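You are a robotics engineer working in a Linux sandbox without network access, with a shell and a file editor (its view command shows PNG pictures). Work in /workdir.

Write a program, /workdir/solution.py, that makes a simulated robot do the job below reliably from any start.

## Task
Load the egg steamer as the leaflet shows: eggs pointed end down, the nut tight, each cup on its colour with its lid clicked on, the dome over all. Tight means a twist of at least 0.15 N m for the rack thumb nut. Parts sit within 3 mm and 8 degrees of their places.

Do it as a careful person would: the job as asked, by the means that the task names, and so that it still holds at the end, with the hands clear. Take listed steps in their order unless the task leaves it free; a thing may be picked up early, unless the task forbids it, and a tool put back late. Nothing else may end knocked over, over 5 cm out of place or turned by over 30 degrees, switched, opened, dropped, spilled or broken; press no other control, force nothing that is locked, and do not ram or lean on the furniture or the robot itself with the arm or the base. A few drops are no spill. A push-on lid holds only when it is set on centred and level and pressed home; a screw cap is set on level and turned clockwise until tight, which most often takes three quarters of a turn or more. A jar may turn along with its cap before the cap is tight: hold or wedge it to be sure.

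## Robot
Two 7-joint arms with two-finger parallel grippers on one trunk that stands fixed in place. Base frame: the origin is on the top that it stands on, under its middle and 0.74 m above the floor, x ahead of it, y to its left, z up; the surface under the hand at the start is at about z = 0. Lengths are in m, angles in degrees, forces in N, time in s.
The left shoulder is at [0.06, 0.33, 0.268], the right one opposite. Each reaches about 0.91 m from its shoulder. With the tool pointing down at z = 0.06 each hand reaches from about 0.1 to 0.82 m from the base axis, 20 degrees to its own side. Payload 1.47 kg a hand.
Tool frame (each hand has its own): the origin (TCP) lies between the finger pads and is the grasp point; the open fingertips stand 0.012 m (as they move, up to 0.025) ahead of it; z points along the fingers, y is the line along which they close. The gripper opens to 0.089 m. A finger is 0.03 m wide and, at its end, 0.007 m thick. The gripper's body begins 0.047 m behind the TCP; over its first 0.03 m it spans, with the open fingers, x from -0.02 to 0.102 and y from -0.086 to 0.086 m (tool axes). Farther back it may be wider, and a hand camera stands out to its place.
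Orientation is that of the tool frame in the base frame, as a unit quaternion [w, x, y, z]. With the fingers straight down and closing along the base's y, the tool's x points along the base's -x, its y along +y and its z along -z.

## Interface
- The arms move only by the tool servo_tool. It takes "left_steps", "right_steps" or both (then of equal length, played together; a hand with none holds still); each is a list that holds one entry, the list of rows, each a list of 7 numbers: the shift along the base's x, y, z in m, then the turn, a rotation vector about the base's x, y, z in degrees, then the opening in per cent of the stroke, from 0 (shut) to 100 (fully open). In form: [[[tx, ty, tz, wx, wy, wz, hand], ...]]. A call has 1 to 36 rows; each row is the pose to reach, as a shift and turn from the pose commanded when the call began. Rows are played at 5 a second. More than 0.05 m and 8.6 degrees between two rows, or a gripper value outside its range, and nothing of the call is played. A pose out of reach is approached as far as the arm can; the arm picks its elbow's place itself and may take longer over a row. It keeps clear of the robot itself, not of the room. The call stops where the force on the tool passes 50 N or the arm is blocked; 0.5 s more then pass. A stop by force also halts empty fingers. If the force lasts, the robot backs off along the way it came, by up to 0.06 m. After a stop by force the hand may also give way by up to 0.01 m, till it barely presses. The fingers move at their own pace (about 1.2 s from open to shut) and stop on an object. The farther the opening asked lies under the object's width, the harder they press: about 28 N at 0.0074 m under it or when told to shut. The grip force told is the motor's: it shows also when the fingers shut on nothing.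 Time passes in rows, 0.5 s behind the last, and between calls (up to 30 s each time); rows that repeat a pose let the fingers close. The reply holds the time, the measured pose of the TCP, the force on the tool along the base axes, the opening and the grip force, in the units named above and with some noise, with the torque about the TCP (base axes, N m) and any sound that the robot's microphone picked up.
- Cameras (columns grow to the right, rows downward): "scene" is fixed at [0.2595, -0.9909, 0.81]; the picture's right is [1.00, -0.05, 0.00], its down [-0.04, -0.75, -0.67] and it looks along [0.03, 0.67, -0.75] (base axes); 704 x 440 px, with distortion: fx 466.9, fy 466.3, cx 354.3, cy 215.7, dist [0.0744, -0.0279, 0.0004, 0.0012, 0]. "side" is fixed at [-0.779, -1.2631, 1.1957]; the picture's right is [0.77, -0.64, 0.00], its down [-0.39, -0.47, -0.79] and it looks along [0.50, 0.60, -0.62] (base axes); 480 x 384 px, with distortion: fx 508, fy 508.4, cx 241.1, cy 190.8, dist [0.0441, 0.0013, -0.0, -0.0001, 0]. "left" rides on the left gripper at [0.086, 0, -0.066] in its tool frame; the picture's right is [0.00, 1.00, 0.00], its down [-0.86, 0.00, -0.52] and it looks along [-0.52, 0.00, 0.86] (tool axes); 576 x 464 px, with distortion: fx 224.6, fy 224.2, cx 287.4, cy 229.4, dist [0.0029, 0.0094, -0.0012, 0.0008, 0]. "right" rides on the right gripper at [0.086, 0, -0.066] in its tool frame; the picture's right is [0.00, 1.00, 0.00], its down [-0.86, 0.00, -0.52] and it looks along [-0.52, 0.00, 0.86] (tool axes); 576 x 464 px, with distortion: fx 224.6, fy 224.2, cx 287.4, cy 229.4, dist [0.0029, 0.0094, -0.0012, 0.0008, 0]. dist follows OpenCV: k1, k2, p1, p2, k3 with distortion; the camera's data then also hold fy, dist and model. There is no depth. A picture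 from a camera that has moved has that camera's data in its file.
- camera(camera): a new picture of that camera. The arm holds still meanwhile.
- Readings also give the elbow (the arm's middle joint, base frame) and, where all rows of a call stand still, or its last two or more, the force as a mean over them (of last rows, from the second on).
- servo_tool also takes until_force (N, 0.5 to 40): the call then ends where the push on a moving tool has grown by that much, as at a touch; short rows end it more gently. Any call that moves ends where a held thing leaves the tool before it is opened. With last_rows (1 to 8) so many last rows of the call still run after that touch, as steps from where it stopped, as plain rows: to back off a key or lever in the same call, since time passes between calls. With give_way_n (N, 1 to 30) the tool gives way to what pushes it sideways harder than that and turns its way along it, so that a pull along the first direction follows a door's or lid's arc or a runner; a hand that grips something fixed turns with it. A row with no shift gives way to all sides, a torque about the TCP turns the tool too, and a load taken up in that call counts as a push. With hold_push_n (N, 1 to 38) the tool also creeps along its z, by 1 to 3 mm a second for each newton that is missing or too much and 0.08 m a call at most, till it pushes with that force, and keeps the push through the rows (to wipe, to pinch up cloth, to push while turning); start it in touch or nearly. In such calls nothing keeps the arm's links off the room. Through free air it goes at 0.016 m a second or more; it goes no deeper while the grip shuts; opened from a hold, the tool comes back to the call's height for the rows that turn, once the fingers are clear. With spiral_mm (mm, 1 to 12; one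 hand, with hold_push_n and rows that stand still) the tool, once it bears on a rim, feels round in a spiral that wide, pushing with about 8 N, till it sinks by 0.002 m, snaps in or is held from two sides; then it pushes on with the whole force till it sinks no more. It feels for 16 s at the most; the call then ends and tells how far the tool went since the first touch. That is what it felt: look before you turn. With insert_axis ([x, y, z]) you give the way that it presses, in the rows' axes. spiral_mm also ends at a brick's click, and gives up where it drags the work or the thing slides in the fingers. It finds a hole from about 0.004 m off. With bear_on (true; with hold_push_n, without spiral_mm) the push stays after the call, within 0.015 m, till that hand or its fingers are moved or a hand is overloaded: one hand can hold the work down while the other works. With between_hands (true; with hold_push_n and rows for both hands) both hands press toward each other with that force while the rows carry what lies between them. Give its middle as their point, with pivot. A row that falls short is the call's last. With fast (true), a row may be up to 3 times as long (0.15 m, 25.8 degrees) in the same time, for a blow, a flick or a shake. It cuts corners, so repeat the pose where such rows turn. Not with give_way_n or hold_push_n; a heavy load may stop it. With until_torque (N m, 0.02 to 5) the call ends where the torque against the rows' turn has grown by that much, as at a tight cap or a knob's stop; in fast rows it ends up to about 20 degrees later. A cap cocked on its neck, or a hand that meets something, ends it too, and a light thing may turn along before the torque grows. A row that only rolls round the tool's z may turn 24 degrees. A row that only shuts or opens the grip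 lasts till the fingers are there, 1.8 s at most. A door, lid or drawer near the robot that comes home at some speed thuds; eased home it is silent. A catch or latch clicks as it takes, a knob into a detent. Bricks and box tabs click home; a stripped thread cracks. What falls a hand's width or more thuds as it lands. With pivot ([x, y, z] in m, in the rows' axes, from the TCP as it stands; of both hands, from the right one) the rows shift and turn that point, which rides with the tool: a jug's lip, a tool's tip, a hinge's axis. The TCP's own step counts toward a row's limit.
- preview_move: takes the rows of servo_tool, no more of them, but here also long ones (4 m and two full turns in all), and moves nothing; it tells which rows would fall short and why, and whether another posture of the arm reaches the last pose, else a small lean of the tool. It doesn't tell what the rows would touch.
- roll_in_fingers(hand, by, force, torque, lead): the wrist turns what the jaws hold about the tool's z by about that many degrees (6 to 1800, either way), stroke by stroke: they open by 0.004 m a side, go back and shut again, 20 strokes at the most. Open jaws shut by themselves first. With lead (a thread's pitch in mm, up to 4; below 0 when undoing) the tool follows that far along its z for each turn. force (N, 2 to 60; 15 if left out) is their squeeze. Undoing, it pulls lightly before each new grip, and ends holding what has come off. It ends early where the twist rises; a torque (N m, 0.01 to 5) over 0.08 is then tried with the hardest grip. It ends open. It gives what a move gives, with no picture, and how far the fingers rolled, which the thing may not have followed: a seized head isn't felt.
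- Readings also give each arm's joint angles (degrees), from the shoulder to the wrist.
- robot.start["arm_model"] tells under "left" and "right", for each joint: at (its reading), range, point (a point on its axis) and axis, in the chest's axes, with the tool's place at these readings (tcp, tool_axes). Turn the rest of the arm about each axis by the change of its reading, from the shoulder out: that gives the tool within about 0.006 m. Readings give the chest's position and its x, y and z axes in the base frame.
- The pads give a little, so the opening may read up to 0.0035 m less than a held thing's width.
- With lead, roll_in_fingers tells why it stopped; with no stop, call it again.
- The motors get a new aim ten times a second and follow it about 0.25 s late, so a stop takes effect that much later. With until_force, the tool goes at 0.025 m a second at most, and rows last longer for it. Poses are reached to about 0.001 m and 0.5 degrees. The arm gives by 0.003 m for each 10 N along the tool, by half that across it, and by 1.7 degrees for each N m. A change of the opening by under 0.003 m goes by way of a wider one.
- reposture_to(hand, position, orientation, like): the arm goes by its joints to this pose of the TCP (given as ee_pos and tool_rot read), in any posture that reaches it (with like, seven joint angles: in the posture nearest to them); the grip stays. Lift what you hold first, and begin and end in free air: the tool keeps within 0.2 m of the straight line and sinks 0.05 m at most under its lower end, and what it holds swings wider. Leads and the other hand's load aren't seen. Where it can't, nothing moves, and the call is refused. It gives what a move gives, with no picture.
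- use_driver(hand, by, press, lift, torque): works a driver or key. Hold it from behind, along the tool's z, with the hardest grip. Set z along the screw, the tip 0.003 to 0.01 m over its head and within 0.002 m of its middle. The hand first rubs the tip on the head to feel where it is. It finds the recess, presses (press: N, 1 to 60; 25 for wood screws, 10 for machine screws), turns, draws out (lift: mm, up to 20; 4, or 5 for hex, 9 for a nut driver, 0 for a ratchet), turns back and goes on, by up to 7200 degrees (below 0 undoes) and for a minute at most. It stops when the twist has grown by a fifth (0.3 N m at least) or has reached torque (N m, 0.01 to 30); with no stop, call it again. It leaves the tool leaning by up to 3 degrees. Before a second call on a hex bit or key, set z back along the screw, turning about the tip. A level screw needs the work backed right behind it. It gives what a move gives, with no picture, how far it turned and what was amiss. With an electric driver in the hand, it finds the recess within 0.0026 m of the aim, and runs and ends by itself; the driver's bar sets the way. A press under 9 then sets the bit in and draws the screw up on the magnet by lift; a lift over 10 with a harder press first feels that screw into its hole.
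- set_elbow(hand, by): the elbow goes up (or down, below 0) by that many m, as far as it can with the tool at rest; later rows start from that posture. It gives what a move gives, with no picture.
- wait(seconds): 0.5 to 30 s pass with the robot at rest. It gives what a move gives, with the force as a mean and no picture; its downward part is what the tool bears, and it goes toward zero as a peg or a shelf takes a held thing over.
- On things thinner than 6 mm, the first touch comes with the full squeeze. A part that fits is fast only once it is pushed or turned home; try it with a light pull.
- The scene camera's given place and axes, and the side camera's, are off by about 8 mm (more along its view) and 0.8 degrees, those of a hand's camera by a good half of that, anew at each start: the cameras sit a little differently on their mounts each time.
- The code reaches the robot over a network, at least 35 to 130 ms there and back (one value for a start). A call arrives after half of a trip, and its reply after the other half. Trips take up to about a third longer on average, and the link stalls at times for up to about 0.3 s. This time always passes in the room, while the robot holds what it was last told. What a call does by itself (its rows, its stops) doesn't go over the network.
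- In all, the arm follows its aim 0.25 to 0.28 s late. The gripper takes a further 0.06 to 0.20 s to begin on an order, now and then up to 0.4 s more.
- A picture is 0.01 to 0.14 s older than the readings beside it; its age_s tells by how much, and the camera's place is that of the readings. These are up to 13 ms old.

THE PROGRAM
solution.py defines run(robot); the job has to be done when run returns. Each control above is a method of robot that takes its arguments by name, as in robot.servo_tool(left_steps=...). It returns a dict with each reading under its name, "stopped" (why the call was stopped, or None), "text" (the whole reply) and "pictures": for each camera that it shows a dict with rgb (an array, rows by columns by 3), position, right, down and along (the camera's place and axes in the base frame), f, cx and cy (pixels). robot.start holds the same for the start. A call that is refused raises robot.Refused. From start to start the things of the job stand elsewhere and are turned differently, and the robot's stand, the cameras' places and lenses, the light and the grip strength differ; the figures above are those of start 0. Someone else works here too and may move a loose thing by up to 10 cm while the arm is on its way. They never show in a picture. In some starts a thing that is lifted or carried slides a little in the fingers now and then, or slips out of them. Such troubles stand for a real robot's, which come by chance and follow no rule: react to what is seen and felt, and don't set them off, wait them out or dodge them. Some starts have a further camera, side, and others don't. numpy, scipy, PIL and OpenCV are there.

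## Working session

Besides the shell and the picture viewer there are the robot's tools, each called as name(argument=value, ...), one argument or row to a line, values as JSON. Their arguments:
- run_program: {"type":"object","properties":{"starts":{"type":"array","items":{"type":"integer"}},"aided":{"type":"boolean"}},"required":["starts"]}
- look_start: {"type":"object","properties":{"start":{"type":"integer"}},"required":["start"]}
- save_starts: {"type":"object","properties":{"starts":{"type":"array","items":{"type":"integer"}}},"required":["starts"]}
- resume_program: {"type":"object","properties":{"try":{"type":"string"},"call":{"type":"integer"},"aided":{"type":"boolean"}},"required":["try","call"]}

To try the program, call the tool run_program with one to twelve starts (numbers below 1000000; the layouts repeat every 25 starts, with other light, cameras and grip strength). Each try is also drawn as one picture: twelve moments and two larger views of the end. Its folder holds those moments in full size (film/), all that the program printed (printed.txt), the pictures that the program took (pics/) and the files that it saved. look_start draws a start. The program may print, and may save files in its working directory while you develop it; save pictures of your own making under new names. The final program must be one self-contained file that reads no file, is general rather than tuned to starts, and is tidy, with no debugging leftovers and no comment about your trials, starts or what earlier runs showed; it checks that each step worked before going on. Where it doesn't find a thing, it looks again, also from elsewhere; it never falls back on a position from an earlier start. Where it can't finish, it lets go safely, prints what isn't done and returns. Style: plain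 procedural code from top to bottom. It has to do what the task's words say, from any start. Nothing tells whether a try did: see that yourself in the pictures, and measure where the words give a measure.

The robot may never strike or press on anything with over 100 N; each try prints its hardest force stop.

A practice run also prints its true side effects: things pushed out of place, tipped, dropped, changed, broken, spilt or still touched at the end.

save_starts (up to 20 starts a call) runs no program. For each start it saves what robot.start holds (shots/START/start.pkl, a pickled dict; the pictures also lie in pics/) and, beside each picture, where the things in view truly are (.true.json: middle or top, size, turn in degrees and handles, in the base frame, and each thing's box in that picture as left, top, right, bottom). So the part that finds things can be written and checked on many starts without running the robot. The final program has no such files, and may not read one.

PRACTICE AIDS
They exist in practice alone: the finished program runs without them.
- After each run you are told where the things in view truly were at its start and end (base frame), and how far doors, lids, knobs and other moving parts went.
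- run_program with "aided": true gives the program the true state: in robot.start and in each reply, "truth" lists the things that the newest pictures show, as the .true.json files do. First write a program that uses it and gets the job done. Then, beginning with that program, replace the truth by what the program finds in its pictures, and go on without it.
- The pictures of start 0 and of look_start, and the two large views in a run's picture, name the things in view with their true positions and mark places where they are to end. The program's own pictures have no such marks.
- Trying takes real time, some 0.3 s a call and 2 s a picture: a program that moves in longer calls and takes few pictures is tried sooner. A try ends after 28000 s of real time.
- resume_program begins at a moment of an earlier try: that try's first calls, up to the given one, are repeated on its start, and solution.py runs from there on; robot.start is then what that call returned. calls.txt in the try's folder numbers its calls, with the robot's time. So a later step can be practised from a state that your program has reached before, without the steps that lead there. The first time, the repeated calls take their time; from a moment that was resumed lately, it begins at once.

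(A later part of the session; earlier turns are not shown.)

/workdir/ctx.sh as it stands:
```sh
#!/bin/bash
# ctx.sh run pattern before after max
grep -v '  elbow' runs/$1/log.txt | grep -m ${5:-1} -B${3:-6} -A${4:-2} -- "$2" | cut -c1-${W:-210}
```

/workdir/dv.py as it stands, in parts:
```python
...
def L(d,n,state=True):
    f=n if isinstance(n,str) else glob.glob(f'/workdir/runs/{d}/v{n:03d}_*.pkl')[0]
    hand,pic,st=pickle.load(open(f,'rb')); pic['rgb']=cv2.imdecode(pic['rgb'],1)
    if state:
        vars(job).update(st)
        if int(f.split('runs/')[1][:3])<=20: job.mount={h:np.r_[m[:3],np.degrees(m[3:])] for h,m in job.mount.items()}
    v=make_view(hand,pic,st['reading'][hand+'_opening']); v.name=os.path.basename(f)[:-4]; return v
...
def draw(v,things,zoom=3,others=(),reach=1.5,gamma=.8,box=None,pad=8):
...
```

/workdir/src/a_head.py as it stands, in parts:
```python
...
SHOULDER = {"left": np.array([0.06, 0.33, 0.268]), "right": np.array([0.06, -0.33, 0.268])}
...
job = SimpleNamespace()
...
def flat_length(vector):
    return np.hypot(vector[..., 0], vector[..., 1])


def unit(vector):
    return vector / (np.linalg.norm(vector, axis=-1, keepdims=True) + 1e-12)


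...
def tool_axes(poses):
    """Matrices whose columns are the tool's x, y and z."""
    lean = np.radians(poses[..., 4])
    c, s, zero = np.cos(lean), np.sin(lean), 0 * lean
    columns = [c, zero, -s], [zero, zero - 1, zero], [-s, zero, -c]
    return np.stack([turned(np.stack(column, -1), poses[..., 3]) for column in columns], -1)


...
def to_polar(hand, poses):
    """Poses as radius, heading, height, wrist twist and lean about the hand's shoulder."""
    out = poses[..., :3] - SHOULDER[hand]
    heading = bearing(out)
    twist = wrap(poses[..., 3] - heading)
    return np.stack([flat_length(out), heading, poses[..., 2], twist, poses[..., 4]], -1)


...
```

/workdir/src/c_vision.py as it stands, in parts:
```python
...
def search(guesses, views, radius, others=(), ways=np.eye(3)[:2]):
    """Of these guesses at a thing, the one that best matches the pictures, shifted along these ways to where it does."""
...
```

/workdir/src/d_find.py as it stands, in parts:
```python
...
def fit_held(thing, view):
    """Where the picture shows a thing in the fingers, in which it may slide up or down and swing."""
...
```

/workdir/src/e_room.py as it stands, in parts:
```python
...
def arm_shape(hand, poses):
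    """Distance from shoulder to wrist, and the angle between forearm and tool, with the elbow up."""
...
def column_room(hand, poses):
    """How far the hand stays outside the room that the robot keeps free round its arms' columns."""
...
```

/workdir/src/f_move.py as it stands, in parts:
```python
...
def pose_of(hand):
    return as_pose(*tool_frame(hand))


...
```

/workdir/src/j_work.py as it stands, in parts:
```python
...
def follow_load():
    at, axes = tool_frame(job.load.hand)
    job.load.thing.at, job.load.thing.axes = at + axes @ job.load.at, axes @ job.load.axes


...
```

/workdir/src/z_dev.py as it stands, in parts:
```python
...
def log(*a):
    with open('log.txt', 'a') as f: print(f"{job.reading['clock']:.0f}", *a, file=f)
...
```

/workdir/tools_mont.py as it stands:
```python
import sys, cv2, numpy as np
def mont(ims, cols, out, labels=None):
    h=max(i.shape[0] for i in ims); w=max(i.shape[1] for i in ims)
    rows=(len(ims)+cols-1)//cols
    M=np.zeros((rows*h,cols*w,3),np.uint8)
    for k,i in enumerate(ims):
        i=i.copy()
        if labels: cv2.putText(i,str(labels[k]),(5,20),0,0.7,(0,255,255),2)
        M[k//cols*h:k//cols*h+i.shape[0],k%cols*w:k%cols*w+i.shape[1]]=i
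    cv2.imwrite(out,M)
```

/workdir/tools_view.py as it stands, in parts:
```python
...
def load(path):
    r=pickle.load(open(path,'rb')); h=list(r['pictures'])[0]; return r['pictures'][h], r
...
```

View /workdir/tmp/m.png

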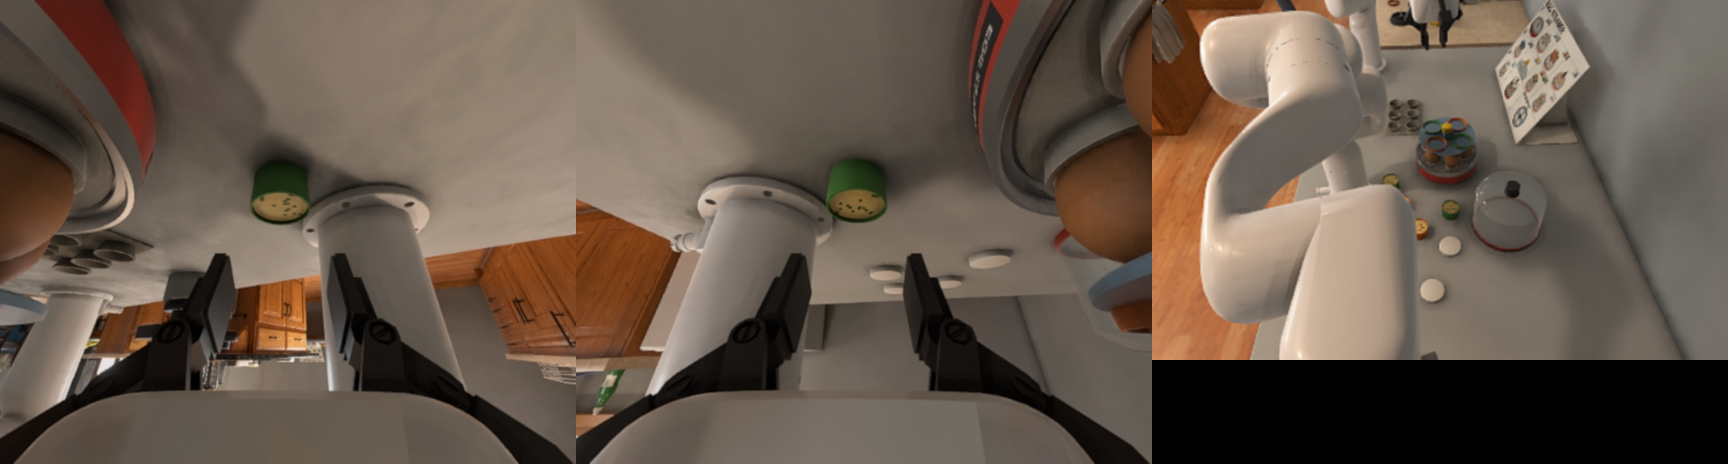

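```bash
cd /workdir && OMP_NUM_THREADS=1 python3 - <<'E'
from dv import *
def info(h,p):
    axis = tool_axes(p)[..., 2]
    hinge = p[:3] - 0.2468 * axis - SHOULDER[h]
    s,b=arm_shape(h,p)
    return f'r{flat_length(p[:3]-SHOULDER[h]):.3f} z{p[2]:.3f} lean{p[4]:.0f} tw{to_polar(h,p)[3]:.0f} hinge r{flat_length(hinge):.3f} z{hinge[2]:.3f} span{s:.3f} bend{b:.0f} col{column_room(h,p):.3f}'
for p in ([0.1806,-0.3027,0.0916,330,30],[0.1651,-0.2689,0.0895,78,30],[0.1729,-0.2937,0.0813,348,25],[0.1633,-0.2642,0.0921,84,35],[0.1833,-0.3062,0.0926,324,35]):
    print('STOP',info('right',np.array(p)))
R=[]
for f in sorted(glob.glob('runs/02[12]*/v*.pkl'))+sorted(glob.glob('runs/018*/v*.pkl')):
    h,_,st=pickle.load(open(f,'rb')); job.reading=r=st['reading']; J=r[h+'_joint angles']; p=pose_of(h)
    if J[3]>160 and p[2]<.1 or flat_length(p[:3]-SHOULDER[h])<.125 and p[2]<.1: R.append((J[3],f[5:-12],h[0],np.round(J[:6]).astype(int).tolist(),info(h,p)))
for r in sorted(R)[::-1][:25]: print(*r)
E
```

```text
STOP r0.124 z0.092 lean30 tw-43 hinge r0.230 z0.037 span0.179 bend72 col0.024
STOP r0.122 z0.089 lean30 tw48 hinge r0.224 z0.035 span0.173 bend72 col0.018
STOP r0.119 z0.081 lean25 tw-30 hinge r0.215 z0.037 span0.161 bend69 col0.022
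STOP r0.122 z0.092 lean35 tw52 hinge r0.238 z0.026 span0.187 bend73 col0.023
STOP r0.126 z0.093 lean35 tw-47 hinge r0.245 z0.027 span0.195 bend73 col0.030
179.9 018_start11/v046 l [78, -35, 15, 180, -16, 56] r0.141 z0.055 lean30 tw-78 hinge r0.206 z-0.000 span0.143 bend59 col0.009
179.6 021_start1/v059 l [57, -29, 19, 180, -1, 46] r0.143 z0.031 lean-20 tw135 hinge r0.213 z-0.005 span0.144 bend47 col0.009
178.8 022_start0/v052 l [49, -33, -21, 179, 13, 54] r0.148 z0.055 lean30 tw77 hinge r0.212 z0.001 span0.150 bend57 col0.016
178.6 022_start0/v046 l [51, -40, 24, 179, 16, 55] r0.148 z0.055 lean15 tw-11 hinge r0.211 z0.025 span0.145 bend53 col0.038
178.5 021_start3/v082 r [-20, -26, -6, 178, 2, 31] r0.206 z0.036 lean5 tw-50 hinge r0.221 z0.014 span0.147 bend32 col0.062
178.0 022_start15/v055 l [47, -36, -11, 178, -14, 58] r0.132 z0.055 lean20 tw-23 hinge r0.213 z0.019 span0.149 bend57 col0.031
176.3 022_start19/v054 l [51, -24, 18, 176, 9, 52] r0.121 z0.032 lean25 tw-1 hinge r0.225 z-0.013 span0.158 bend52 col0.030
176.0 022_start10/v072 r [39, -26, 7, 176, 0, 49] r0.146 z0.037 lean20 tw14 hinge r0.229 z0.001 span0.160 bend49 col0.045
175.8 022_start24/v072 r [13, -26, 3, 176, 9, 49] r0.150 z0.038 lean20 tw-22 hinge r0.230 z0.002 span0.161 bend49 col0.048
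175.7 022_start22/v079 r [-22, -27, -26, 176, -15, 55] r0.123 z0.038 lean25 tw2 hinge r0.226 z-0.006 span0.159 bend54 col0.031
175.6 022_start24/v064 r [42, -24, 25, 176, 6, 57] r0.107 z0.037 lean30 tw20 hinge r0.226 z-0.017 span0.162 bend57 col0.023
175.6 021_start8/v072 r [-57, -25, -25, 176, -11, 58] r0.100 z0.038 lean30 tw-2 hinge r0.225 z-0.017 span0.161 bend58 col0.018
175.3 021_start8/v064 r [-50, -21, 0, 175, 32, 30] r0.229 z0.037 lean15 tw-95 hinge r0.232 z0.007 span0.164 bend30 col0.066
175.2 021_start3/v074 r [-68, -24, -26, 175, -12, 58] r0.103 z0.037 lean30 tw-2 hinge r0.227 z-0.017 span0.163 bend57 col0.021
175.0 018_start11/v054 l [36, -22, -15, 175, -8, 52] r0.129 z0.032 lean25 tw-1 hinge r0.232 z-0.012 span0.164 bend51 col0.037
174.8 021_start3/v078 r [-40, -24, -1, 175, 0, 49] r0.149 z0.036 lean20 tw-2 hinge r0.235 z-0.000 span0.166 bend49 col0.049
174.7 022_start15/v086 r [29, -25, 25, 175, 14, 54] r0.128 z0.038 lean25 tw-3 hinge r0.232 z-0.007 span0.165 bend53 col0.037
174.6 022_start24/v046 l [13, -30, 16, 175, -2, 52] r0.163 z0.055 lean20 tw-40 hinge r0.234 z0.019 span0.168 bend53 col0.047
174.6 022_start16/v072 r [5, -23, 15, 175, 17, 54] r0.135 z0.037 lean25 tw-28 hinge r0.232 z-0.007 span0.165 bend52 col0.039
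174.6 021_start3/v064 l [81, -22, 19, 175, 10, 52] r0.129 z0.031 lean25 tw1 hinge r0.234 z-0.013 span0.166 bend51 col0.038
174.4 021_start12/v068 r [-21, -24, -15, 174, -10, 44] r0.174 z0.037 lean15 tw3 hinge r0.238 z0.007 span0.167 bend44 col0.064
174.4 018_start8/v079 l [76, -20, 0, 174, -1, 51] r0.132 z0.031 lean25 tw-3 hinge r0.236 z-0.014 span0.168 bend51 col0.041
174.2 018_start12/v090 r [-34, -24, -32, 174, -15, 58] r0.110 z0.038 lean30 tw1 hinge r0.232 z-0.016 span0.167 bend57 col0.027
174.1 021_start8/v054 l [59, -21, 21, 174, 9, 51] r0.133 z0.031 lean25 tw-3 hinge r0.236 z-0.013 span0.169 bend51 col0.041
174.1 021_start12/v064 r [-35, -24, -31, 174, -15, 58] r0.110 z0.037 lean30 tw1 hinge r0.233 z-0.017 span0.168 bend57 col0.027
```

```bash
cd /workdir && cat > t_col.py <<'E'
from dv import *
B=[]
for r in pickle.load(open('runs/019_start3/prev.pkl','rb')):
    kind,z,b,tw,lean,P,txt=r
    m=re.search(r'\(row (\d+): ([^;]*); short by ([\d.]+) m',txt)
    if m and 'meet' in m[2] and kind=='own':
        k=int(m[1])-1; p=P[k].copy(); d=unit((P[0]-P[-1])[:3]); p[:3]+=d*float(m[3]); B.append((p,z,b,tw,lean,m[2]))
print(len(B),set(b[5] for b in B))
S=np.array([[0.1806,-0.3027,0.0916,330,30],[0.1651,-0.2689,0.0895,78,30],[0.1729,-0.2937,0.0813,348,25],[0.1633,-0.2642,0.0921,84,35],[0.1833,-0.3062,0.0926,324,35]])
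for z in (.03,.085,.17):
  for b in (-45,25):
    print('z',z,'b',b)
    for lean in (-20,-10,0,10,20):
        print('   ',lean,' '.join(f"{tw}:{flat_length(p[:3]-SHOULDER['right'])*1e3:.0f}/{column_room('right',p)*1e3:.0f}" for p,zz,bb,tw,l,_ in B if (zz,bb,l)==(z,b,lean)))
E
OMP_NUM_THREADS=1 python3 t_col.py; grep -m3 -o "right hand out of reach.*" runs/022_start0/calls.txt runs/022_start0/printed.txt
```

```text
144 {"the arm would meet the robot's body"}
z 0.03 b -45
    -20 -90:171/14 -45:226/51 0:220/9 130:120/-8
    -10 -45:210/48 45:208/46 90:181/20
    0 -130:191/41
    10 -130:209/48 -90:179/18 -45:150/16 0:136/17 45:158/24 130:218/57
    20 -45:115/-2 0:98/-3 45:125/7 90:170/13 130:224/53
z 0.03 b 25
    -20 -90:171/14 -45:227/52 0:206/-5 90:167/10
    -10 -90:177/16 -45:208/46 45:210/48
    0 -130:191/41 -90:188/26
    10 -130:208/47 -90:178/17 -45:150/16 0:135/16 45:149/15 130:219/58
    20 -90:168/11 -45:138/20 0:94/-7 45:121/4 90:170/13
z 0.085 b -45
    -20 -130:141/11 -90:160/4 90:156/-0 130:124/-4
    -10 -90:161/0 90:159/-1 130:124/-12
    0 -90:161/-1 90:160/-2
    10 -90:159/-1 0:107/-12 45:128/-6 90:160/-1
    20 -90:169/12 -45:120/3 0:97/-4 45:129/11 90:159/3
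z 0.085 b 25
    -20 -130:129/0 -90:152/-4 90:170/13 130:134/5
    -10 -90:157/-3 90:158/-2 130:134/-3
    0 -90:158/-4 90:157/-5
    10 -90:158/-2 -45:131/-3 0:107/-12 45:123/-10 90:156/-4
    20 -90:170/13 -45:131/13 0:95/-6 45:124/7 90:153/-3
z 0.17 b -45
    -20 -130:126/-3 -90:144/-11 -45:150/-22 45:145/-27 90:151/-5 130:119/-9
    -10 -130:129/-7 -90:144/-16 -45:129/-33 0:147/-23 45:133/-29 90:153/-7 130:119/-17
    0 -130:128/-22 -90:161/-1 -45:120/-28 0:128/-9 45:124/-24 90:155/-7 130:129/-21
    10 -130:141/-20 -90:146/-14 -45:114/-19 0:112/-7 45:119/-14 90:153/-7 130:140/-21
    20 -130:146/-24 -90:143/-12 -45:115/-2 0:96/-5 45:119/2 90:147/-9 130:149/-21
z 0.17 b 25
    -20 -130:118/-10 -90:158/2 -45:149/-23 45:160/-12 90:145/-10 130:126/-3
    -10 -130:121/-15 -90:161/0 -45:139/-23 0:145/-25 45:144/-18 90:147/-13 130:134/-3
    0 -130:121/-29 -90:161/-1 -45:121/-27 0:128/-9 45:129/-20 90:149/-13 130:133/-17
    10 -130:141/-20 -90:159/-1 -45:124/-10 0:115/-4 45:116/-17 90:147/-13 130:137/-24
    20 -130:145/-25 -90:149/-7 -45:119/2 0:101/0 45:111/-6 90:141/-14 130:146/-24
```

```bash
cd /workdir && ./ctx.sh 022_start0 'post False' 12 0 1; echo; ./ctx.sh 022_start15 'post False' 12 26 1 | cut -c1-190;  OMP_NUM_THREADS=1 python3 - <<'E'
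from dv import *
ims=[]
for n in (90,91,92,93):
    v=L('022_start10',n); t=job.failed[-1].thing
    if job.load: follow_load(); t,m=fit_held(t,v)
    print(pose_of(v.hand),job.reading['right_opening'],job.reading['right_gripper_force'])
    ims.append(draw(v,[t],box=450,pad=50))
mont(ims,4,'tmp/m.png')
E
```

```text
507    reposture_to right [0.2137, -0.91, 0.3196] [0.3, -0.5, 0.9]  []
525 look 45 pick_up left call 215
525    sight post m0.80 s1.00 d [-0.4, 0.1, 0.0] terr[-1.2, -0.5, 0.0] tilt0 yaw0.3
532 look 46 pick_up left call 219
532    sight post m0.83 s0.91 d [-0.3, 0.2, 0.0] terr[-1.5, -0.4, 0.0] tilt0 yaw-0.0
533    fingers 0.0 0.0188 28.3
547 look 47 set_down left call 225
547    held post m0.51 d [0.9, -7.4, -0.5] tilt10.3 terr[0.6, -7.8, 3.6] tilt0 yaw0.2
547    track 8 m0.63 s1.00 [-0.8, -0.5, 0.0] y0.3 terr[-1.5, -0.4, 0.0] tilt0 yaw0.2
554    servo_tool left [0.3206, -0.2147, 0.1375] [0.0, -0.4, 0.0] TOUCH []
556    servo_tool left [0.3217, -0.216, 0.1374] [-0.3, -0.4, 1.5] TOUCH []
573    servo_tool left [0.3239, -0.215, 0.1373] [0.2, -1.8, 8.3]  ['left hand out of reach, approached as far as the arm can: row 3 (row 3: the arm is stretched; short by 0.0 m and 0.0 degrees)', 'the left tool
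573    insert post False [3.1, 0.3, 22.2] 

523 PLAN post right lean 25 w 0.019 take 180 leave 180 cost 1.8 [171.2, 262.3, 0.0] call 209
529 look 45 pick_up right call 211
529    sight post m0.81 s1.00 d [0.3, -0.5, 0.0] terr[0.5, 0.9, 0.0] tilt0 yaw-1.4
534 look 46 pick_up right call 214
534    sight post m0.84 s0.96 d [-0.4, 0.3, 0.0] terr[0.1, 1.1, 0.0] tilt0 yaw-1.3
536    fingers 0.0 0.019 26.6
547 look 47 set_down right call 219
547    held post m0.76 d [-1.6, 6.7, -0.6] tilt9.8 terr[-1.4, 6.1, 2.6] tilt0 yaw0.0
547    track 8 m0.51 s1.00 [-0.6, 1.5, 0.0] y-0.7 terr[-1.0, 1.1, 0.0] tilt0 yaw-1.4
554    servo_tool right [0.3473, -0.1583, 0.1372] [-0.2, 0.7, 1.0] TOUCH []
556    servo_tool right [0.3467, -0.1585, 0.1374] [-0.8, -0.1, 0.0] TOUCH []
560    servo_tool right [0.3464, -0.1562, 0.1226] [0.0, -1.2, 0.7]  ['the right tool went since the first touch: [-0.0002, 0.0019, -0.0145]', 'stopped in row 3 (right hand): it sank and bear
560    insert post False [-0.3, 2.9, 6.8] 
563 look 48 set_down right call 228
563    held post m0.76 d [-0.3, -0.8, 0.4] tilt0.5 terr[-0.3, -1.0, 4.2] tilt10 yaw0.8
563    track 8 m0.55 s0.84 [-0.2, -0.4, 0.0] y0.2 terr[-1.1, 0.7, 0.0] tilt0 yaw-1.2
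568    servo_tool right [0.3474, -0.1588, 0.1373] [0.2, 0.6, 0.0] TOUCH []
570    servo_tool right [0.3463, -0.1593, 0.1372] [0.0, -0.3, 1.6] TOUCH []
575    servo_tool right [0.3452, -0.1564, 0.1233] [-0.5, -0.1, 0.2]  ['the right tool went since the first touch: [-0.0014, 0.0024, -0.0138]', 'stopped in row 3 (right hand): it sank and bea
575    insert post False [-1.8, 2.8, 7.8] 
581 look 49 set_down right call 235
581    held post m0.78 d [0.4, -0.1, -0.3] tilt0.3 terr[0.5, -0.7, 3.5] tilt9 yaw0.6
581    track 8 m0.50 s0.82 [0.2, 0.5, 0.0] y-0.1 terr[-0.9, 1.2, 0.0] tilt0 yaw-1.3
586    servo_tool right [0.3471, -0.1585, 0.137] [-0.7, 0.1, -0.5] TOUCH []
588    servo_tool right [0.3469, -0.1593, 0.1372] [0.2, 1.2, 0.7] TOUCH []
593    servo_tool right [0.3451, -0.1564, 0.1226] [0.6, -0.9, 1.7]  ['the right tool went since the first touch: [-0.002, 0.002, -0.0143]', 'stopped in row 3 (right hand): it sank and bears 
593    insert post False [-1.7, 2.4, 6.8] 
596 !! set_down Trouble it does not go into its seat
609    servo_tool right [0.1734, 0.2587, 0.0595] [0.4, -0.7, -1.0] TOUCH []
610    fingers 0.027 0.0269 0.0
631    reposture_to right [0.2158, -0.9081, 0.3195] [0.4, -0.6, -0.4]  []
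646 look 50 look_at left call 257
656 look 51 look_at left call 261
663 look 52 look_at left call 265
663 askew post 3 5 m0.78 tilt0 [170.4, 263.6, 0.0] terr[-0.6, 0.6, 0.0] tilt0 yaw0.2
680 look 53 look_at left call 269
680    track 8 m0.69 s0.78 [0.6, -0.8, 0.0] y-0.2 terr[-0.4, 0.4, 0.0] tilt0 yaw-1.5
680 panel -74.5 terr[0.6, 1.3, 0.0] tilt0 yaw0.5
680 PLAN post left lean 20 w 0.019 take 180 leave 0 cost 2.3 [170.4, 263.6, 0.0] call 269
[  0.1689  -0.4818   0.027  -54.1487  14.8565] 0.0614 0.0
[ 0.3945 -0.1243  0.2121 46.9859 15.0793] 0.0533 12.5
[ 0.394  -0.1218  0.2141 48.6138 15.3362] 0.0533 12.0
[ 0.3922 -0.1213  0.2116 50.0269 15.2231] 0.0533 11.9
```

View /workdir/tmp/m.png

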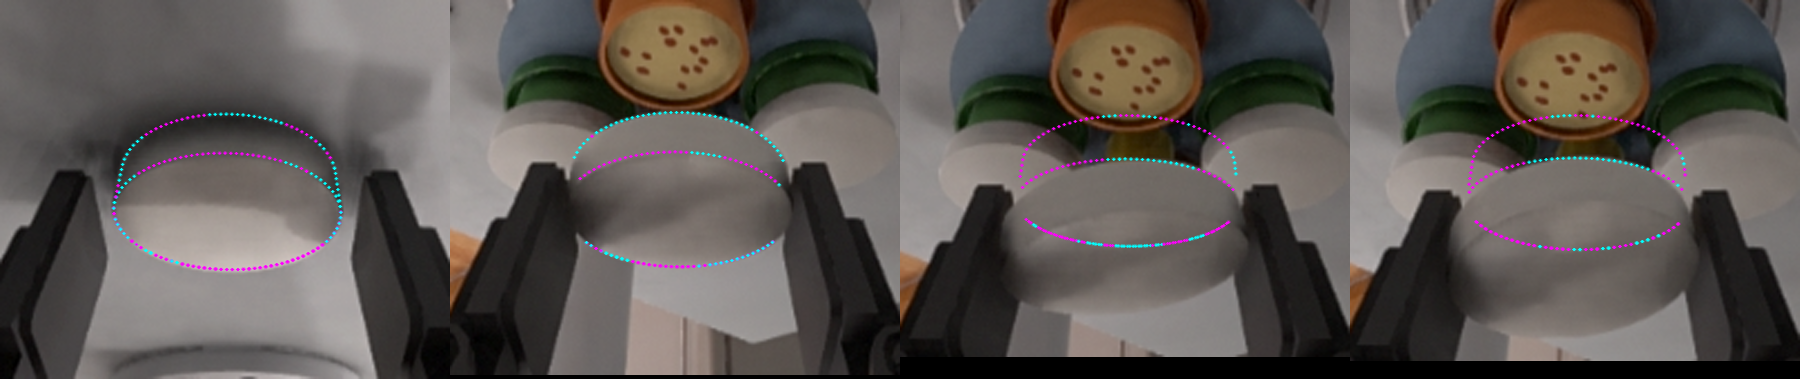

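```bash
cd /workdir && grep -h 'held post' runs/02[12]*/log.txt | cut -c1-120; OMP_NUM_THREADS=1 python3 - <<'E'
from dv import *
ims=[];ims2=[]
for d,n in (('022_start0',47),('022_start15',47),('022_start24',47),('022_start14',47)):
    v=L(d,n); t=job.failed[-1].thing
    if not job.load: continue
    follow_load(); g,m=fit_held(t,v)
    print(pose_of(v.hand),t.kind,m)
    ims.append(draw(v,[t],box=450,pad=40)); ims2.append(draw(v,[g],box=450,pad=40))
mont(ims+ims2,len(ims),'tmp/m.png')
E
```

```text
482    held post m0.69 d [0.2, -1.3, -0.5] tilt1.5 terr[0.4, -1.2, 3.3] tilt0 yaw0.1
482    held post m0.65 d [-0.1, 0.2, 0.3] tilt0.4 terr[-0.5, 0.5, -0.2] tilt1 yaw-0.3
511    held post m0.58 d [-0.5, 0.3, 0.1] tilt0.4 terr[0.1, 0.1, 0.0] tilt0 yaw-0.1
518    held post m0.38 d [-0.1, 0.5, -0.4] tilt0.7 terr[-0.2, 0.5, 3.2] tilt0 yaw0.1
547    held post m0.51 d [0.9, -7.4, -0.5] tilt10.3 terr[0.6, -7.8, 3.6] tilt0 yaw0.2
661    held post m0.76 d [-0.0, -0.1, 0.4] tilt0.2 terr[-1.4, -0.5, 1.0] tilt0 yaw0.8
522    held post m0.71 d [-0.9, -0.5, 0.5] tilt1.0 terr[0.0, 0.1, 0.2] tilt0 yaw-0.3
523    held post m0.61 d [-0.5, 0.0, 0.2] tilt0.3 terr[0.1, 0.3, 0.0] tilt0 yaw0.0
547    held post m0.76 d [-1.6, 6.7, -0.6] tilt9.8 terr[-1.4, 6.1, 2.6] tilt0 yaw0.0
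563    held post m0.76 d [-0.3, -0.8, 0.4] tilt0.5 terr[-0.3, -1.0, 4.2] tilt10 yaw0.8
581    held post m0.78 d [0.4, -0.1, -0.3] tilt0.3 terr[0.5, -0.7, 3.5] tilt9 yaw0.6
709    held post m0.71 d [0.1, 0.2, 0.8] tilt0.3 terr[-0.4, 1.2, 0.2] tilt0 yaw-0.1
513    held post m0.69 d [0.5, -0.4, 0.0] tilt0.7 terr[0.1, -0.6, 0.6] tilt0 yaw-0.4
532    held post m0.67 d [-0.1, -0.4, 0.4] tilt0.2 terr[0.7, -0.3, 0.3] tilt0 yaw-0.4
508    held post m0.66 d [-0.3, -0.0, -0.0] tilt0.5 terr[-0.3, -0.2, -0.5] tilt0 yaw0.2
513    held post m0.60 d [-0.5, 0.1, 0.3] tilt0.6 terr[0.3, 0.3, 0.3] tilt0 yaw-0.1
536    held post m0.66 d [-0.3, -0.7, 0.2] tilt0.1 terr[-0.5, -0.7, -0.0] tilt0 yaw0.0
551    held post m0.73 d [-0.0, -0.0, 0.8] tilt0.2 terr[-0.5, -0.7, 1.1] tilt0 yaw-0.2
604    held post m0.64 d [0.3, -0.1, 0.1] tilt0.2 terr[-0.2, -0.4, 0.0] tilt0 yaw-0.2
572    held post m0.60 d [-0.4, 0.1, 0.3] tilt0.1 terr[-0.4, 0.0, -0.0] tilt0 yaw-0.3
[  0.3213  -0.2128   0.1759 -80.5775  14.852 ] post 0.5131578947368421
[  0.3478  -0.1633   0.1769 105.1439  25.2098] post 0.7567567567567568
[  0.281   -0.1386   0.1769 269.9062  19.7907] post 0.5967741935483871
[ 0.3691 -0.2699  0.1746 -4.9354  4.7062] post 0.6071428571428571
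```

View /workdir/tmp/m.png

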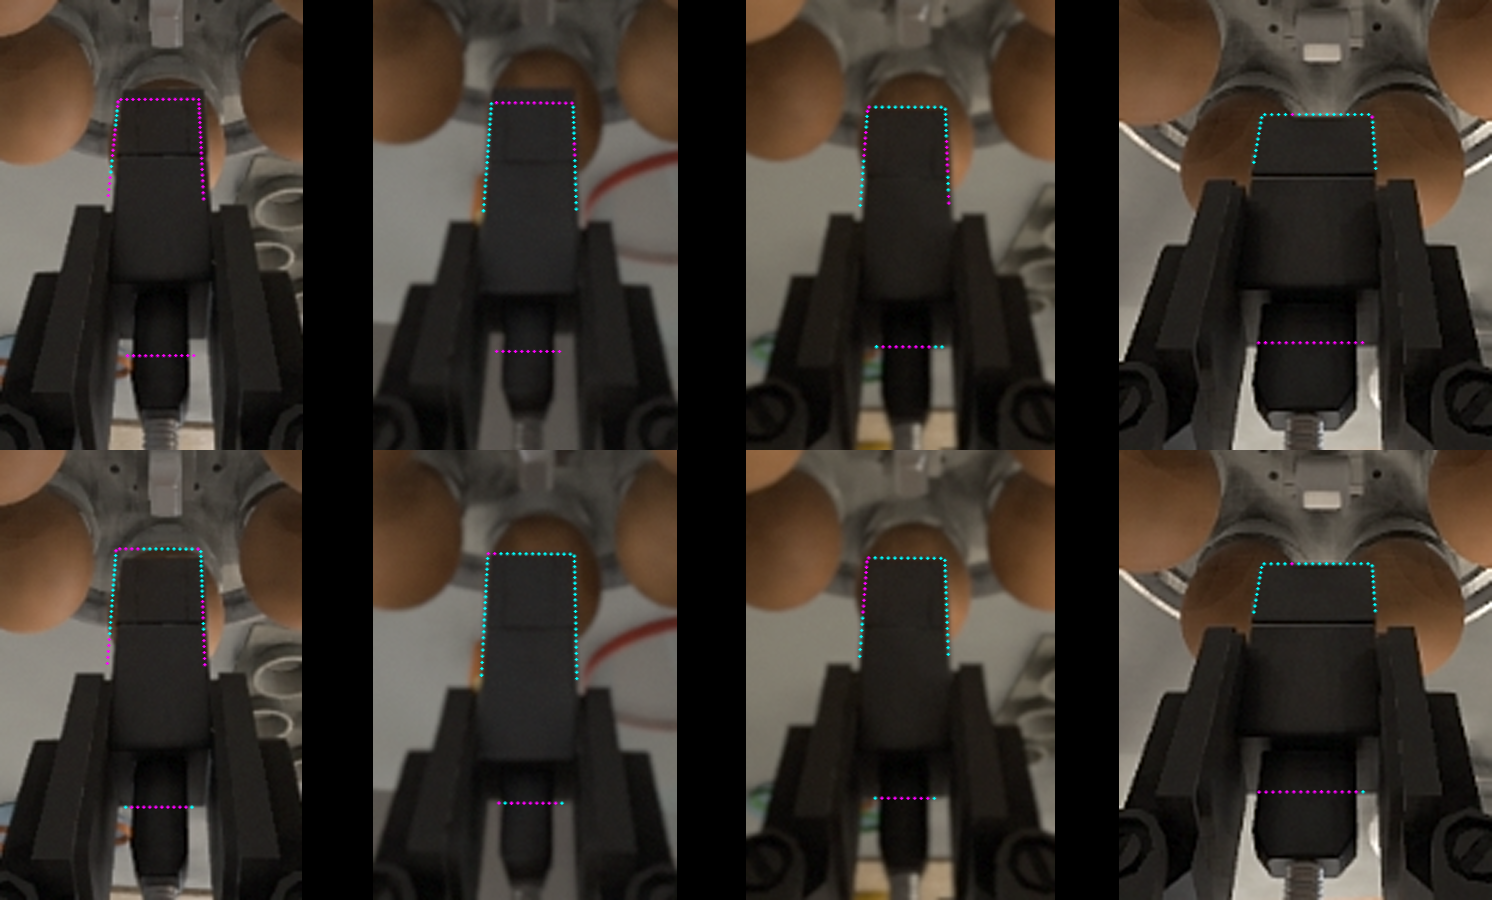

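```bash
cd /workdir && python3 - <<'E'
import re,glob
for f in sorted(glob.glob('runs/0[12]*/log.txt')):
    prev=''
    for l in open(f):
        if ' insert ' in l: prev=l
        if 'PLAN' in l: prev=''
        m=re.search(r'held (.*?) m([\d.]+) d \[(.*?)\] tilt([\d.]+)(?: terr\[(.*?)\] tilt(\d+))?',l)
        if m and 'runs/02' in f and (float(m[4])>2.5 or m[6] and int(m[6])>2 or abs(eval(m[3])[2])>2 or float(m[2])<.4 or m[5] and max(map(abs,eval(m[5])))>2.2): print(f[5:-8],l.strip()[:110],'AFTER' if prev else '')
        elif m and m[6] and int(m[6])>2 and not prev and 'runs/018' in f: print(f[5:-8],l.strip()[:110])
E
grep -h 'insert' runs/022*/log.txt | awk '{k=$3; if($4=="rack")k=k"rack"; r=($0~/True/)?"T":"F"; c[k" "r]++} END{for(x in c)print x,c[x]}' | sort | tr '\n' ';'; echo; grep -c askew runs/022*/log.txt | tr '\n' ' '; ./ctx.sh 022_start22 '!!' 16 22 1 | cut -c1-170
```

```text
018_start1 436    held egg m0.30 d [-1.1, -0.4, -3.9] tilt0.4 terr[-6.5, -2.0, 4.7] tilt24
018_start1 523    held egg m0.31 d [0.8, 0.3, 0.7] tilt0.3 terr[0.4, 0.8, 10.2] tilt24
018_start12 294    held egg m0.35 d [-1.1, -0.6, -2.9] tilt0.3 terr[-4.3, -1.2, 3.9] tilt16
018_start12 842    held cup m0.71 d [0.8, 0.2, -0.1] tilt0.4 terr[0.9, 0.2, 1.6] tilt3
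018_start12 950    held cup m0.54 d [-0.9, -7.9, -6.5] tilt0.3 terr[0.6, -4.9, -4.8] tilt4
018_start13 885    held cup m0.56 d [0.8, -0.0, 0.7] tilt1.3 terr[0.4, -0.6, 2.4] tilt6
018_start2 880    held cup m0.44 d [0.9, 0.4, 0.6] tilt0.5 terr[-0.6, -1.0, 3.9] tilt10
018_start2 920    held cup m0.65 d [0.1, 0.6, -0.0] tilt0.6 terr[-0.1, 0.0, 2.7] tilt5
018_start2 1121    held cup m0.37 d [1.1, 0.4, 0.6] tilt2.0 terr[6.4, 1.8, 2.8] tilt9
018_start4 1101    held cup m0.37 d [0.0, -0.0, -0.7] tilt1.0 terr[-0.4, 0.1, 1.3] tilt11
018_start6 854    held cup m0.67 d [0.5, 0.1, -0.3] tilt0.5 terr[-0.0, 0.1, 2.3] tilt6
018_start8 320    held egg m0.44 d [1.9, -8.0, 5.4] tilt0.6 terr[1.5, -5.6, 14.9] tilt26
018_start8 412    held egg m0.25 d [0.1, -0.1, 6.1] tilt0.5 terr[3.2, 3.6, 19.0] tilt22
018_start8 505    held egg m0.33 d [-0.9, -0.5, -2.5] tilt0.1 terr[1.7, 2.3, 12.3] tilt26
018_start8 594    held egg m0.51 d [0.6, -0.9, 1.1] tilt0.4 terr[0.9, 1.4, 11.2] tilt25
021_start1 195    held egg rack m0.84 d [-0.2, -0.1, -3.5] tilt0.1 terr[-0.2, 0.8, 0.7] tilt0 yaw-0.0 
021_start1 482    held post m0.69 d [0.2, -1.3, -0.5] tilt1.5 terr[0.4, -1.2, 3.3] tilt0 yaw0.1 
021_start1 1034    held cup m0.76 d [0.1, 0.1, -9.7] tilt0.2 terr[-0.2, 0.3, 1.2] tilt2 
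021_start12 356    held egg m0.37 d [-0.3, 0.1, 0.1] tilt0.3 terr[-0.3, 0.5, -0.6] tilt0 
021_start12 574    held nut m0.59 d [-0.2, 0.6, 1.0] tilt0.4 terr[-0.3, -0.8, 1.2] tilt4 
021_start12 1119    held dome m0.82 d [0.8, 1.2, -1.1] tilt0.6 terr[-0.1, 1.1, 2.3] tilt0 
021_start12 1157    held dome m0.87 d [-1.2, 0.3, -4.4] tilt0.3 terr[0.1, -0.2, 1.1] tilt0 AFTER
021_start3 205    held egg rack m0.89 d [-0.4, 0.0, -4.2] tilt0.2 terr[0.2, -0.1, 0.7] tilt0 yaw-0.1 
021_start8 295    held egg m0.38 d [-0.4, 0.1, 0.0] tilt0.2 terr[-0.5, 0.8, 0.3] tilt0 
021_start8 338    held egg m0.77 d [-1.8, -1.6, 5.8] tilt4.4 terr[-1.6, -2.5, 1.3] tilt2 
021_start8 383    held egg m0.39 d [-0.7, 0.2, 0.5] tilt0.6 terr[0.0, -0.2, 0.3] tilt0 
021_start8 427    held egg m0.32 d [-0.8, -0.1, 0.4] tilt0.5 terr[-0.3, -0.0, 0.2] tilt0 
021_start8 518    held post m0.38 d [-0.1, 0.5, -0.4] tilt0.7 terr[-0.2, 0.5, 3.2] tilt0 yaw0.1 
021_start8 1020    held cup m0.43 d [0.0, 0.5, 0.9] tilt1.3 terr[0.4, 0.2, 3.3] tilt4 
021_start8 1321    held dome m0.76 d [-0.3, 0.7, -5.2] tilt0.3 terr[0.1, -0.1, 1.1] tilt0 
022_start0 547    held post m0.51 d [0.9, -7.4, -0.5] tilt10.3 terr[0.6, -7.8, 3.6] tilt0 yaw0.2 
022_start0 754    held nut m0.86 d [1.1, 0.8, 3.8] tilt5.0 terr[2.0, 1.5, 3.2] tilt3 
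022_start10 1257    held lid m0.35 d [1.2, 1.4, -8.5] tilt10.0 AFTER
022_start10 1274    held lid m0.29 d [1.1, 1.3, -9.7] tilt9.3 AFTER
022_start15 334    held egg m0.62 d [0.6, 2.3, 2.6] tilt5.1 terr[1.0, 2.6, -1.2] tilt0 
022_start15 547    held post m0.76 d [-1.6, 6.7, -0.6] tilt9.8 terr[-1.4, 6.1, 2.6] tilt0 yaw0.0 
022_start15 563    held post m0.76 d [-0.3, -0.8, 0.4] tilt0.5 terr[-0.3, -1.0, 4.2] tilt10 yaw0.8 AFTER
022_start15 581    held post m0.78 d [0.4, -0.1, -0.3] tilt0.3 terr[0.5, -0.7, 3.5] tilt9 yaw0.6 AFTER
022_start15 813    held cup rack m0.75 d [-0.6, 2.3, -2.9] tilt4.4 terr[-0.0, 1.0, 3.4] tilt1 yaw0.4 
022_start17 400    held egg m0.30 d [-0.5, -0.1, 0.2] tilt0.3 terr[-0.3, -0.3, -0.9] tilt0 
022_start19 255    held egg m0.92 d [-0.3, -0.2, 4.1] tilt0.4 terr[0.2, -0.5, 0.1] tilt1 
022_start19 300    held egg m0.28 d [-0.1, 0.1, 0.2] tilt0.1 terr[-0.2, -0.1, -0.3] tilt0 
022_start19 559    held cup rack m0.57 d [-0.2, -0.5, -4.7] tilt1.3 terr[0.0, -0.3, 6.4] tilt4 yaw0.2 
022_start20 397    held egg m0.23 d [-0.0, 0.0, 0.2] tilt0.2 terr[-0.9, 0.3, -0.3] tilt0 
022_start22 356    held egg m0.26 d [-0.2, -0.5, -0.3] tilt0.1 terr[-0.5, 0.0, -1.2] tilt0 
022_start22 399    held egg m0.37 d [-0.5, -0.2, -0.1] tilt0.2 terr[0.1, -0.5, -0.8] tilt0 
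022_start22 487    held egg m0.61 d [-3.2, 4.7, 3.5] tilt9.8 terr[-2.8, 4.4, 0.3] tilt1 
022_start24 1074    held lid m0.27 d [-0.4, -0.0, 0.9] tilt1.0 
cup T 47;cuprack T 12;dome T 11;egg T 73;eggrack T 12;lid F 3;lid T 44;nut F 2;nut T 12;post F 4;post T 12;
runs/022_start0/log.txt:1 runs/022_start10/log.txt:2 runs/022_start14/log.txt:1 runs/022_start15/log.txt:2 runs/022_start16/log.txt:0 runs/022_start17/log.txt:0 runs/022_start18/log.txt:1 runs/022_start19/log.txt:0 runs/022_start20/log.txt:0 runs/022_start21/log.txt:0 runs/022_start22/log.txt:1 runs/022_start24/log.txt:0 472    fingers 0.0366 0.0416 13.5
487 look 43 set_down right call 208
487    held egg m0.61 d [-3.2, 4.7, 3.5] tilt9.8 terr[-2.8, 4.4, 0.3] tilt1
487    track 7 m0.68 s1.00 [0.1, -0.1, 0.0] y0.3 terr[0.1, -0.5, -0.0] tilt0 yaw-0.6
496    servo_tool right [0.3224, -0.2292, 0.0872] [-0.4, 0.5, 1.1] TOUCH []
496    insert egg True [-0.3, 0.1, 1.0] 
497    fingers 0.0504 0.0498 0.0
502 look 44 check_seated right call 214
502    track 8 m0.62 s1.00 [-0.1, -0.1, 0.0] y-0.0 terr[-0.0, -0.6, -0.0] tilt0 yaw-0.6
502    fit egg m0.92 s0.93 [325.9, -233.4, 40.8] terr[2.9, -3.4, 4.1] tilt9
502    on_seat egg False [3.4, 2.9, 0.8] tilt8.3 terr[2.9, -3.4, 4.1] tilt9
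507 look 45 look_at right call 216
513 look 46 look_at right call 218
523 look 47 look_at right call 221
523 askew egg 3 6 m0.94 tilt10 [327.7, -233.2, 41.3] terr[4.7, -3.2, 4.6] tilt9
523    on_seat egg False [3.3, 4.8, 1.3] tilt10.1 terr[4.7, -3.2, 4.6] tilt9
523 !! check_seated Trouble it is not seen on its seat
532 PLAN egg right lean 5 w 0.0424 take 120 leave 204 cost 0.3 [327.7, -233.2, 41.3] call 222
535 look 48 pick_up right call 224
535    sight egg m0.92 s1.00 d [-0.1, -0.3, 0.0] terr[4.7, -3.5, 4.6] tilt9
542 look 49 pick_up right call 228
542    sight egg m0.68 s0.66 d [-0.3, 0.2, 0.0] terr[4.4, -3.3, 4.6] tilt9
544    fingers 0.0366 0.0421 15.7
560 look 50 set_down right call 235
560    held egg m0.85 d [0.1, -0.7, -0.5] tilt0.6 terr[0.4, -0.3, -0.6] tilt0
560    track 7 m0.62 s1.00 [0.0, 0.7, 0.0] y0.4 terr[0.0, 0.2, -0.0] tilt0 yaw-0.2
570    servo_tool right [0.3232, -0.2282, 0.0899] [-0.8, 0.3, 0.8] TOUCH []
570    insert egg True [0.8, -0.2, -0.1] 
571    fingers 0.0504 0.0498 0.1
576 look 51 check_seated right call 242
576    track 8 m0.62 s1.00 [0.3, 0.3, 0.0] y0.1 terr[-0.7, 0.4, -0.0] tilt0 yaw-0.2
576    fit egg m0.92 s1.00 [324.5, -228.9, 40.5] terr[0.5, 0.1, -0.2] tilt0
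576    on_seat egg True [0.2, 1.6, 0.5] tilt1.3 terr[0.5, 0.1, -0.2] tilt0
576    on_seat egg True [0.2, 1.6, 0.5] tilt1.3 terr[0.5, 0.1, -0.2] tilt0
576 PLAN post right lean 5 w 0.019 take 0 leave 180 cost 0.1 [232.1, 137.3, 0.0] call 242
582 look 52 pick_up right call 244
582    sight post m0.86 s1.00 d [0.7, -0.1, 0.0] terr[-0.2, -0.8, 0.0] tilt0 yaw0.1
588 look 53 pick_up right call 248
588    sight post m0.80 s0.88 d [-0.3, -0.2, 0.0] terr[-0.5, -1.1, 0.0] tilt0 yaw0.2
```

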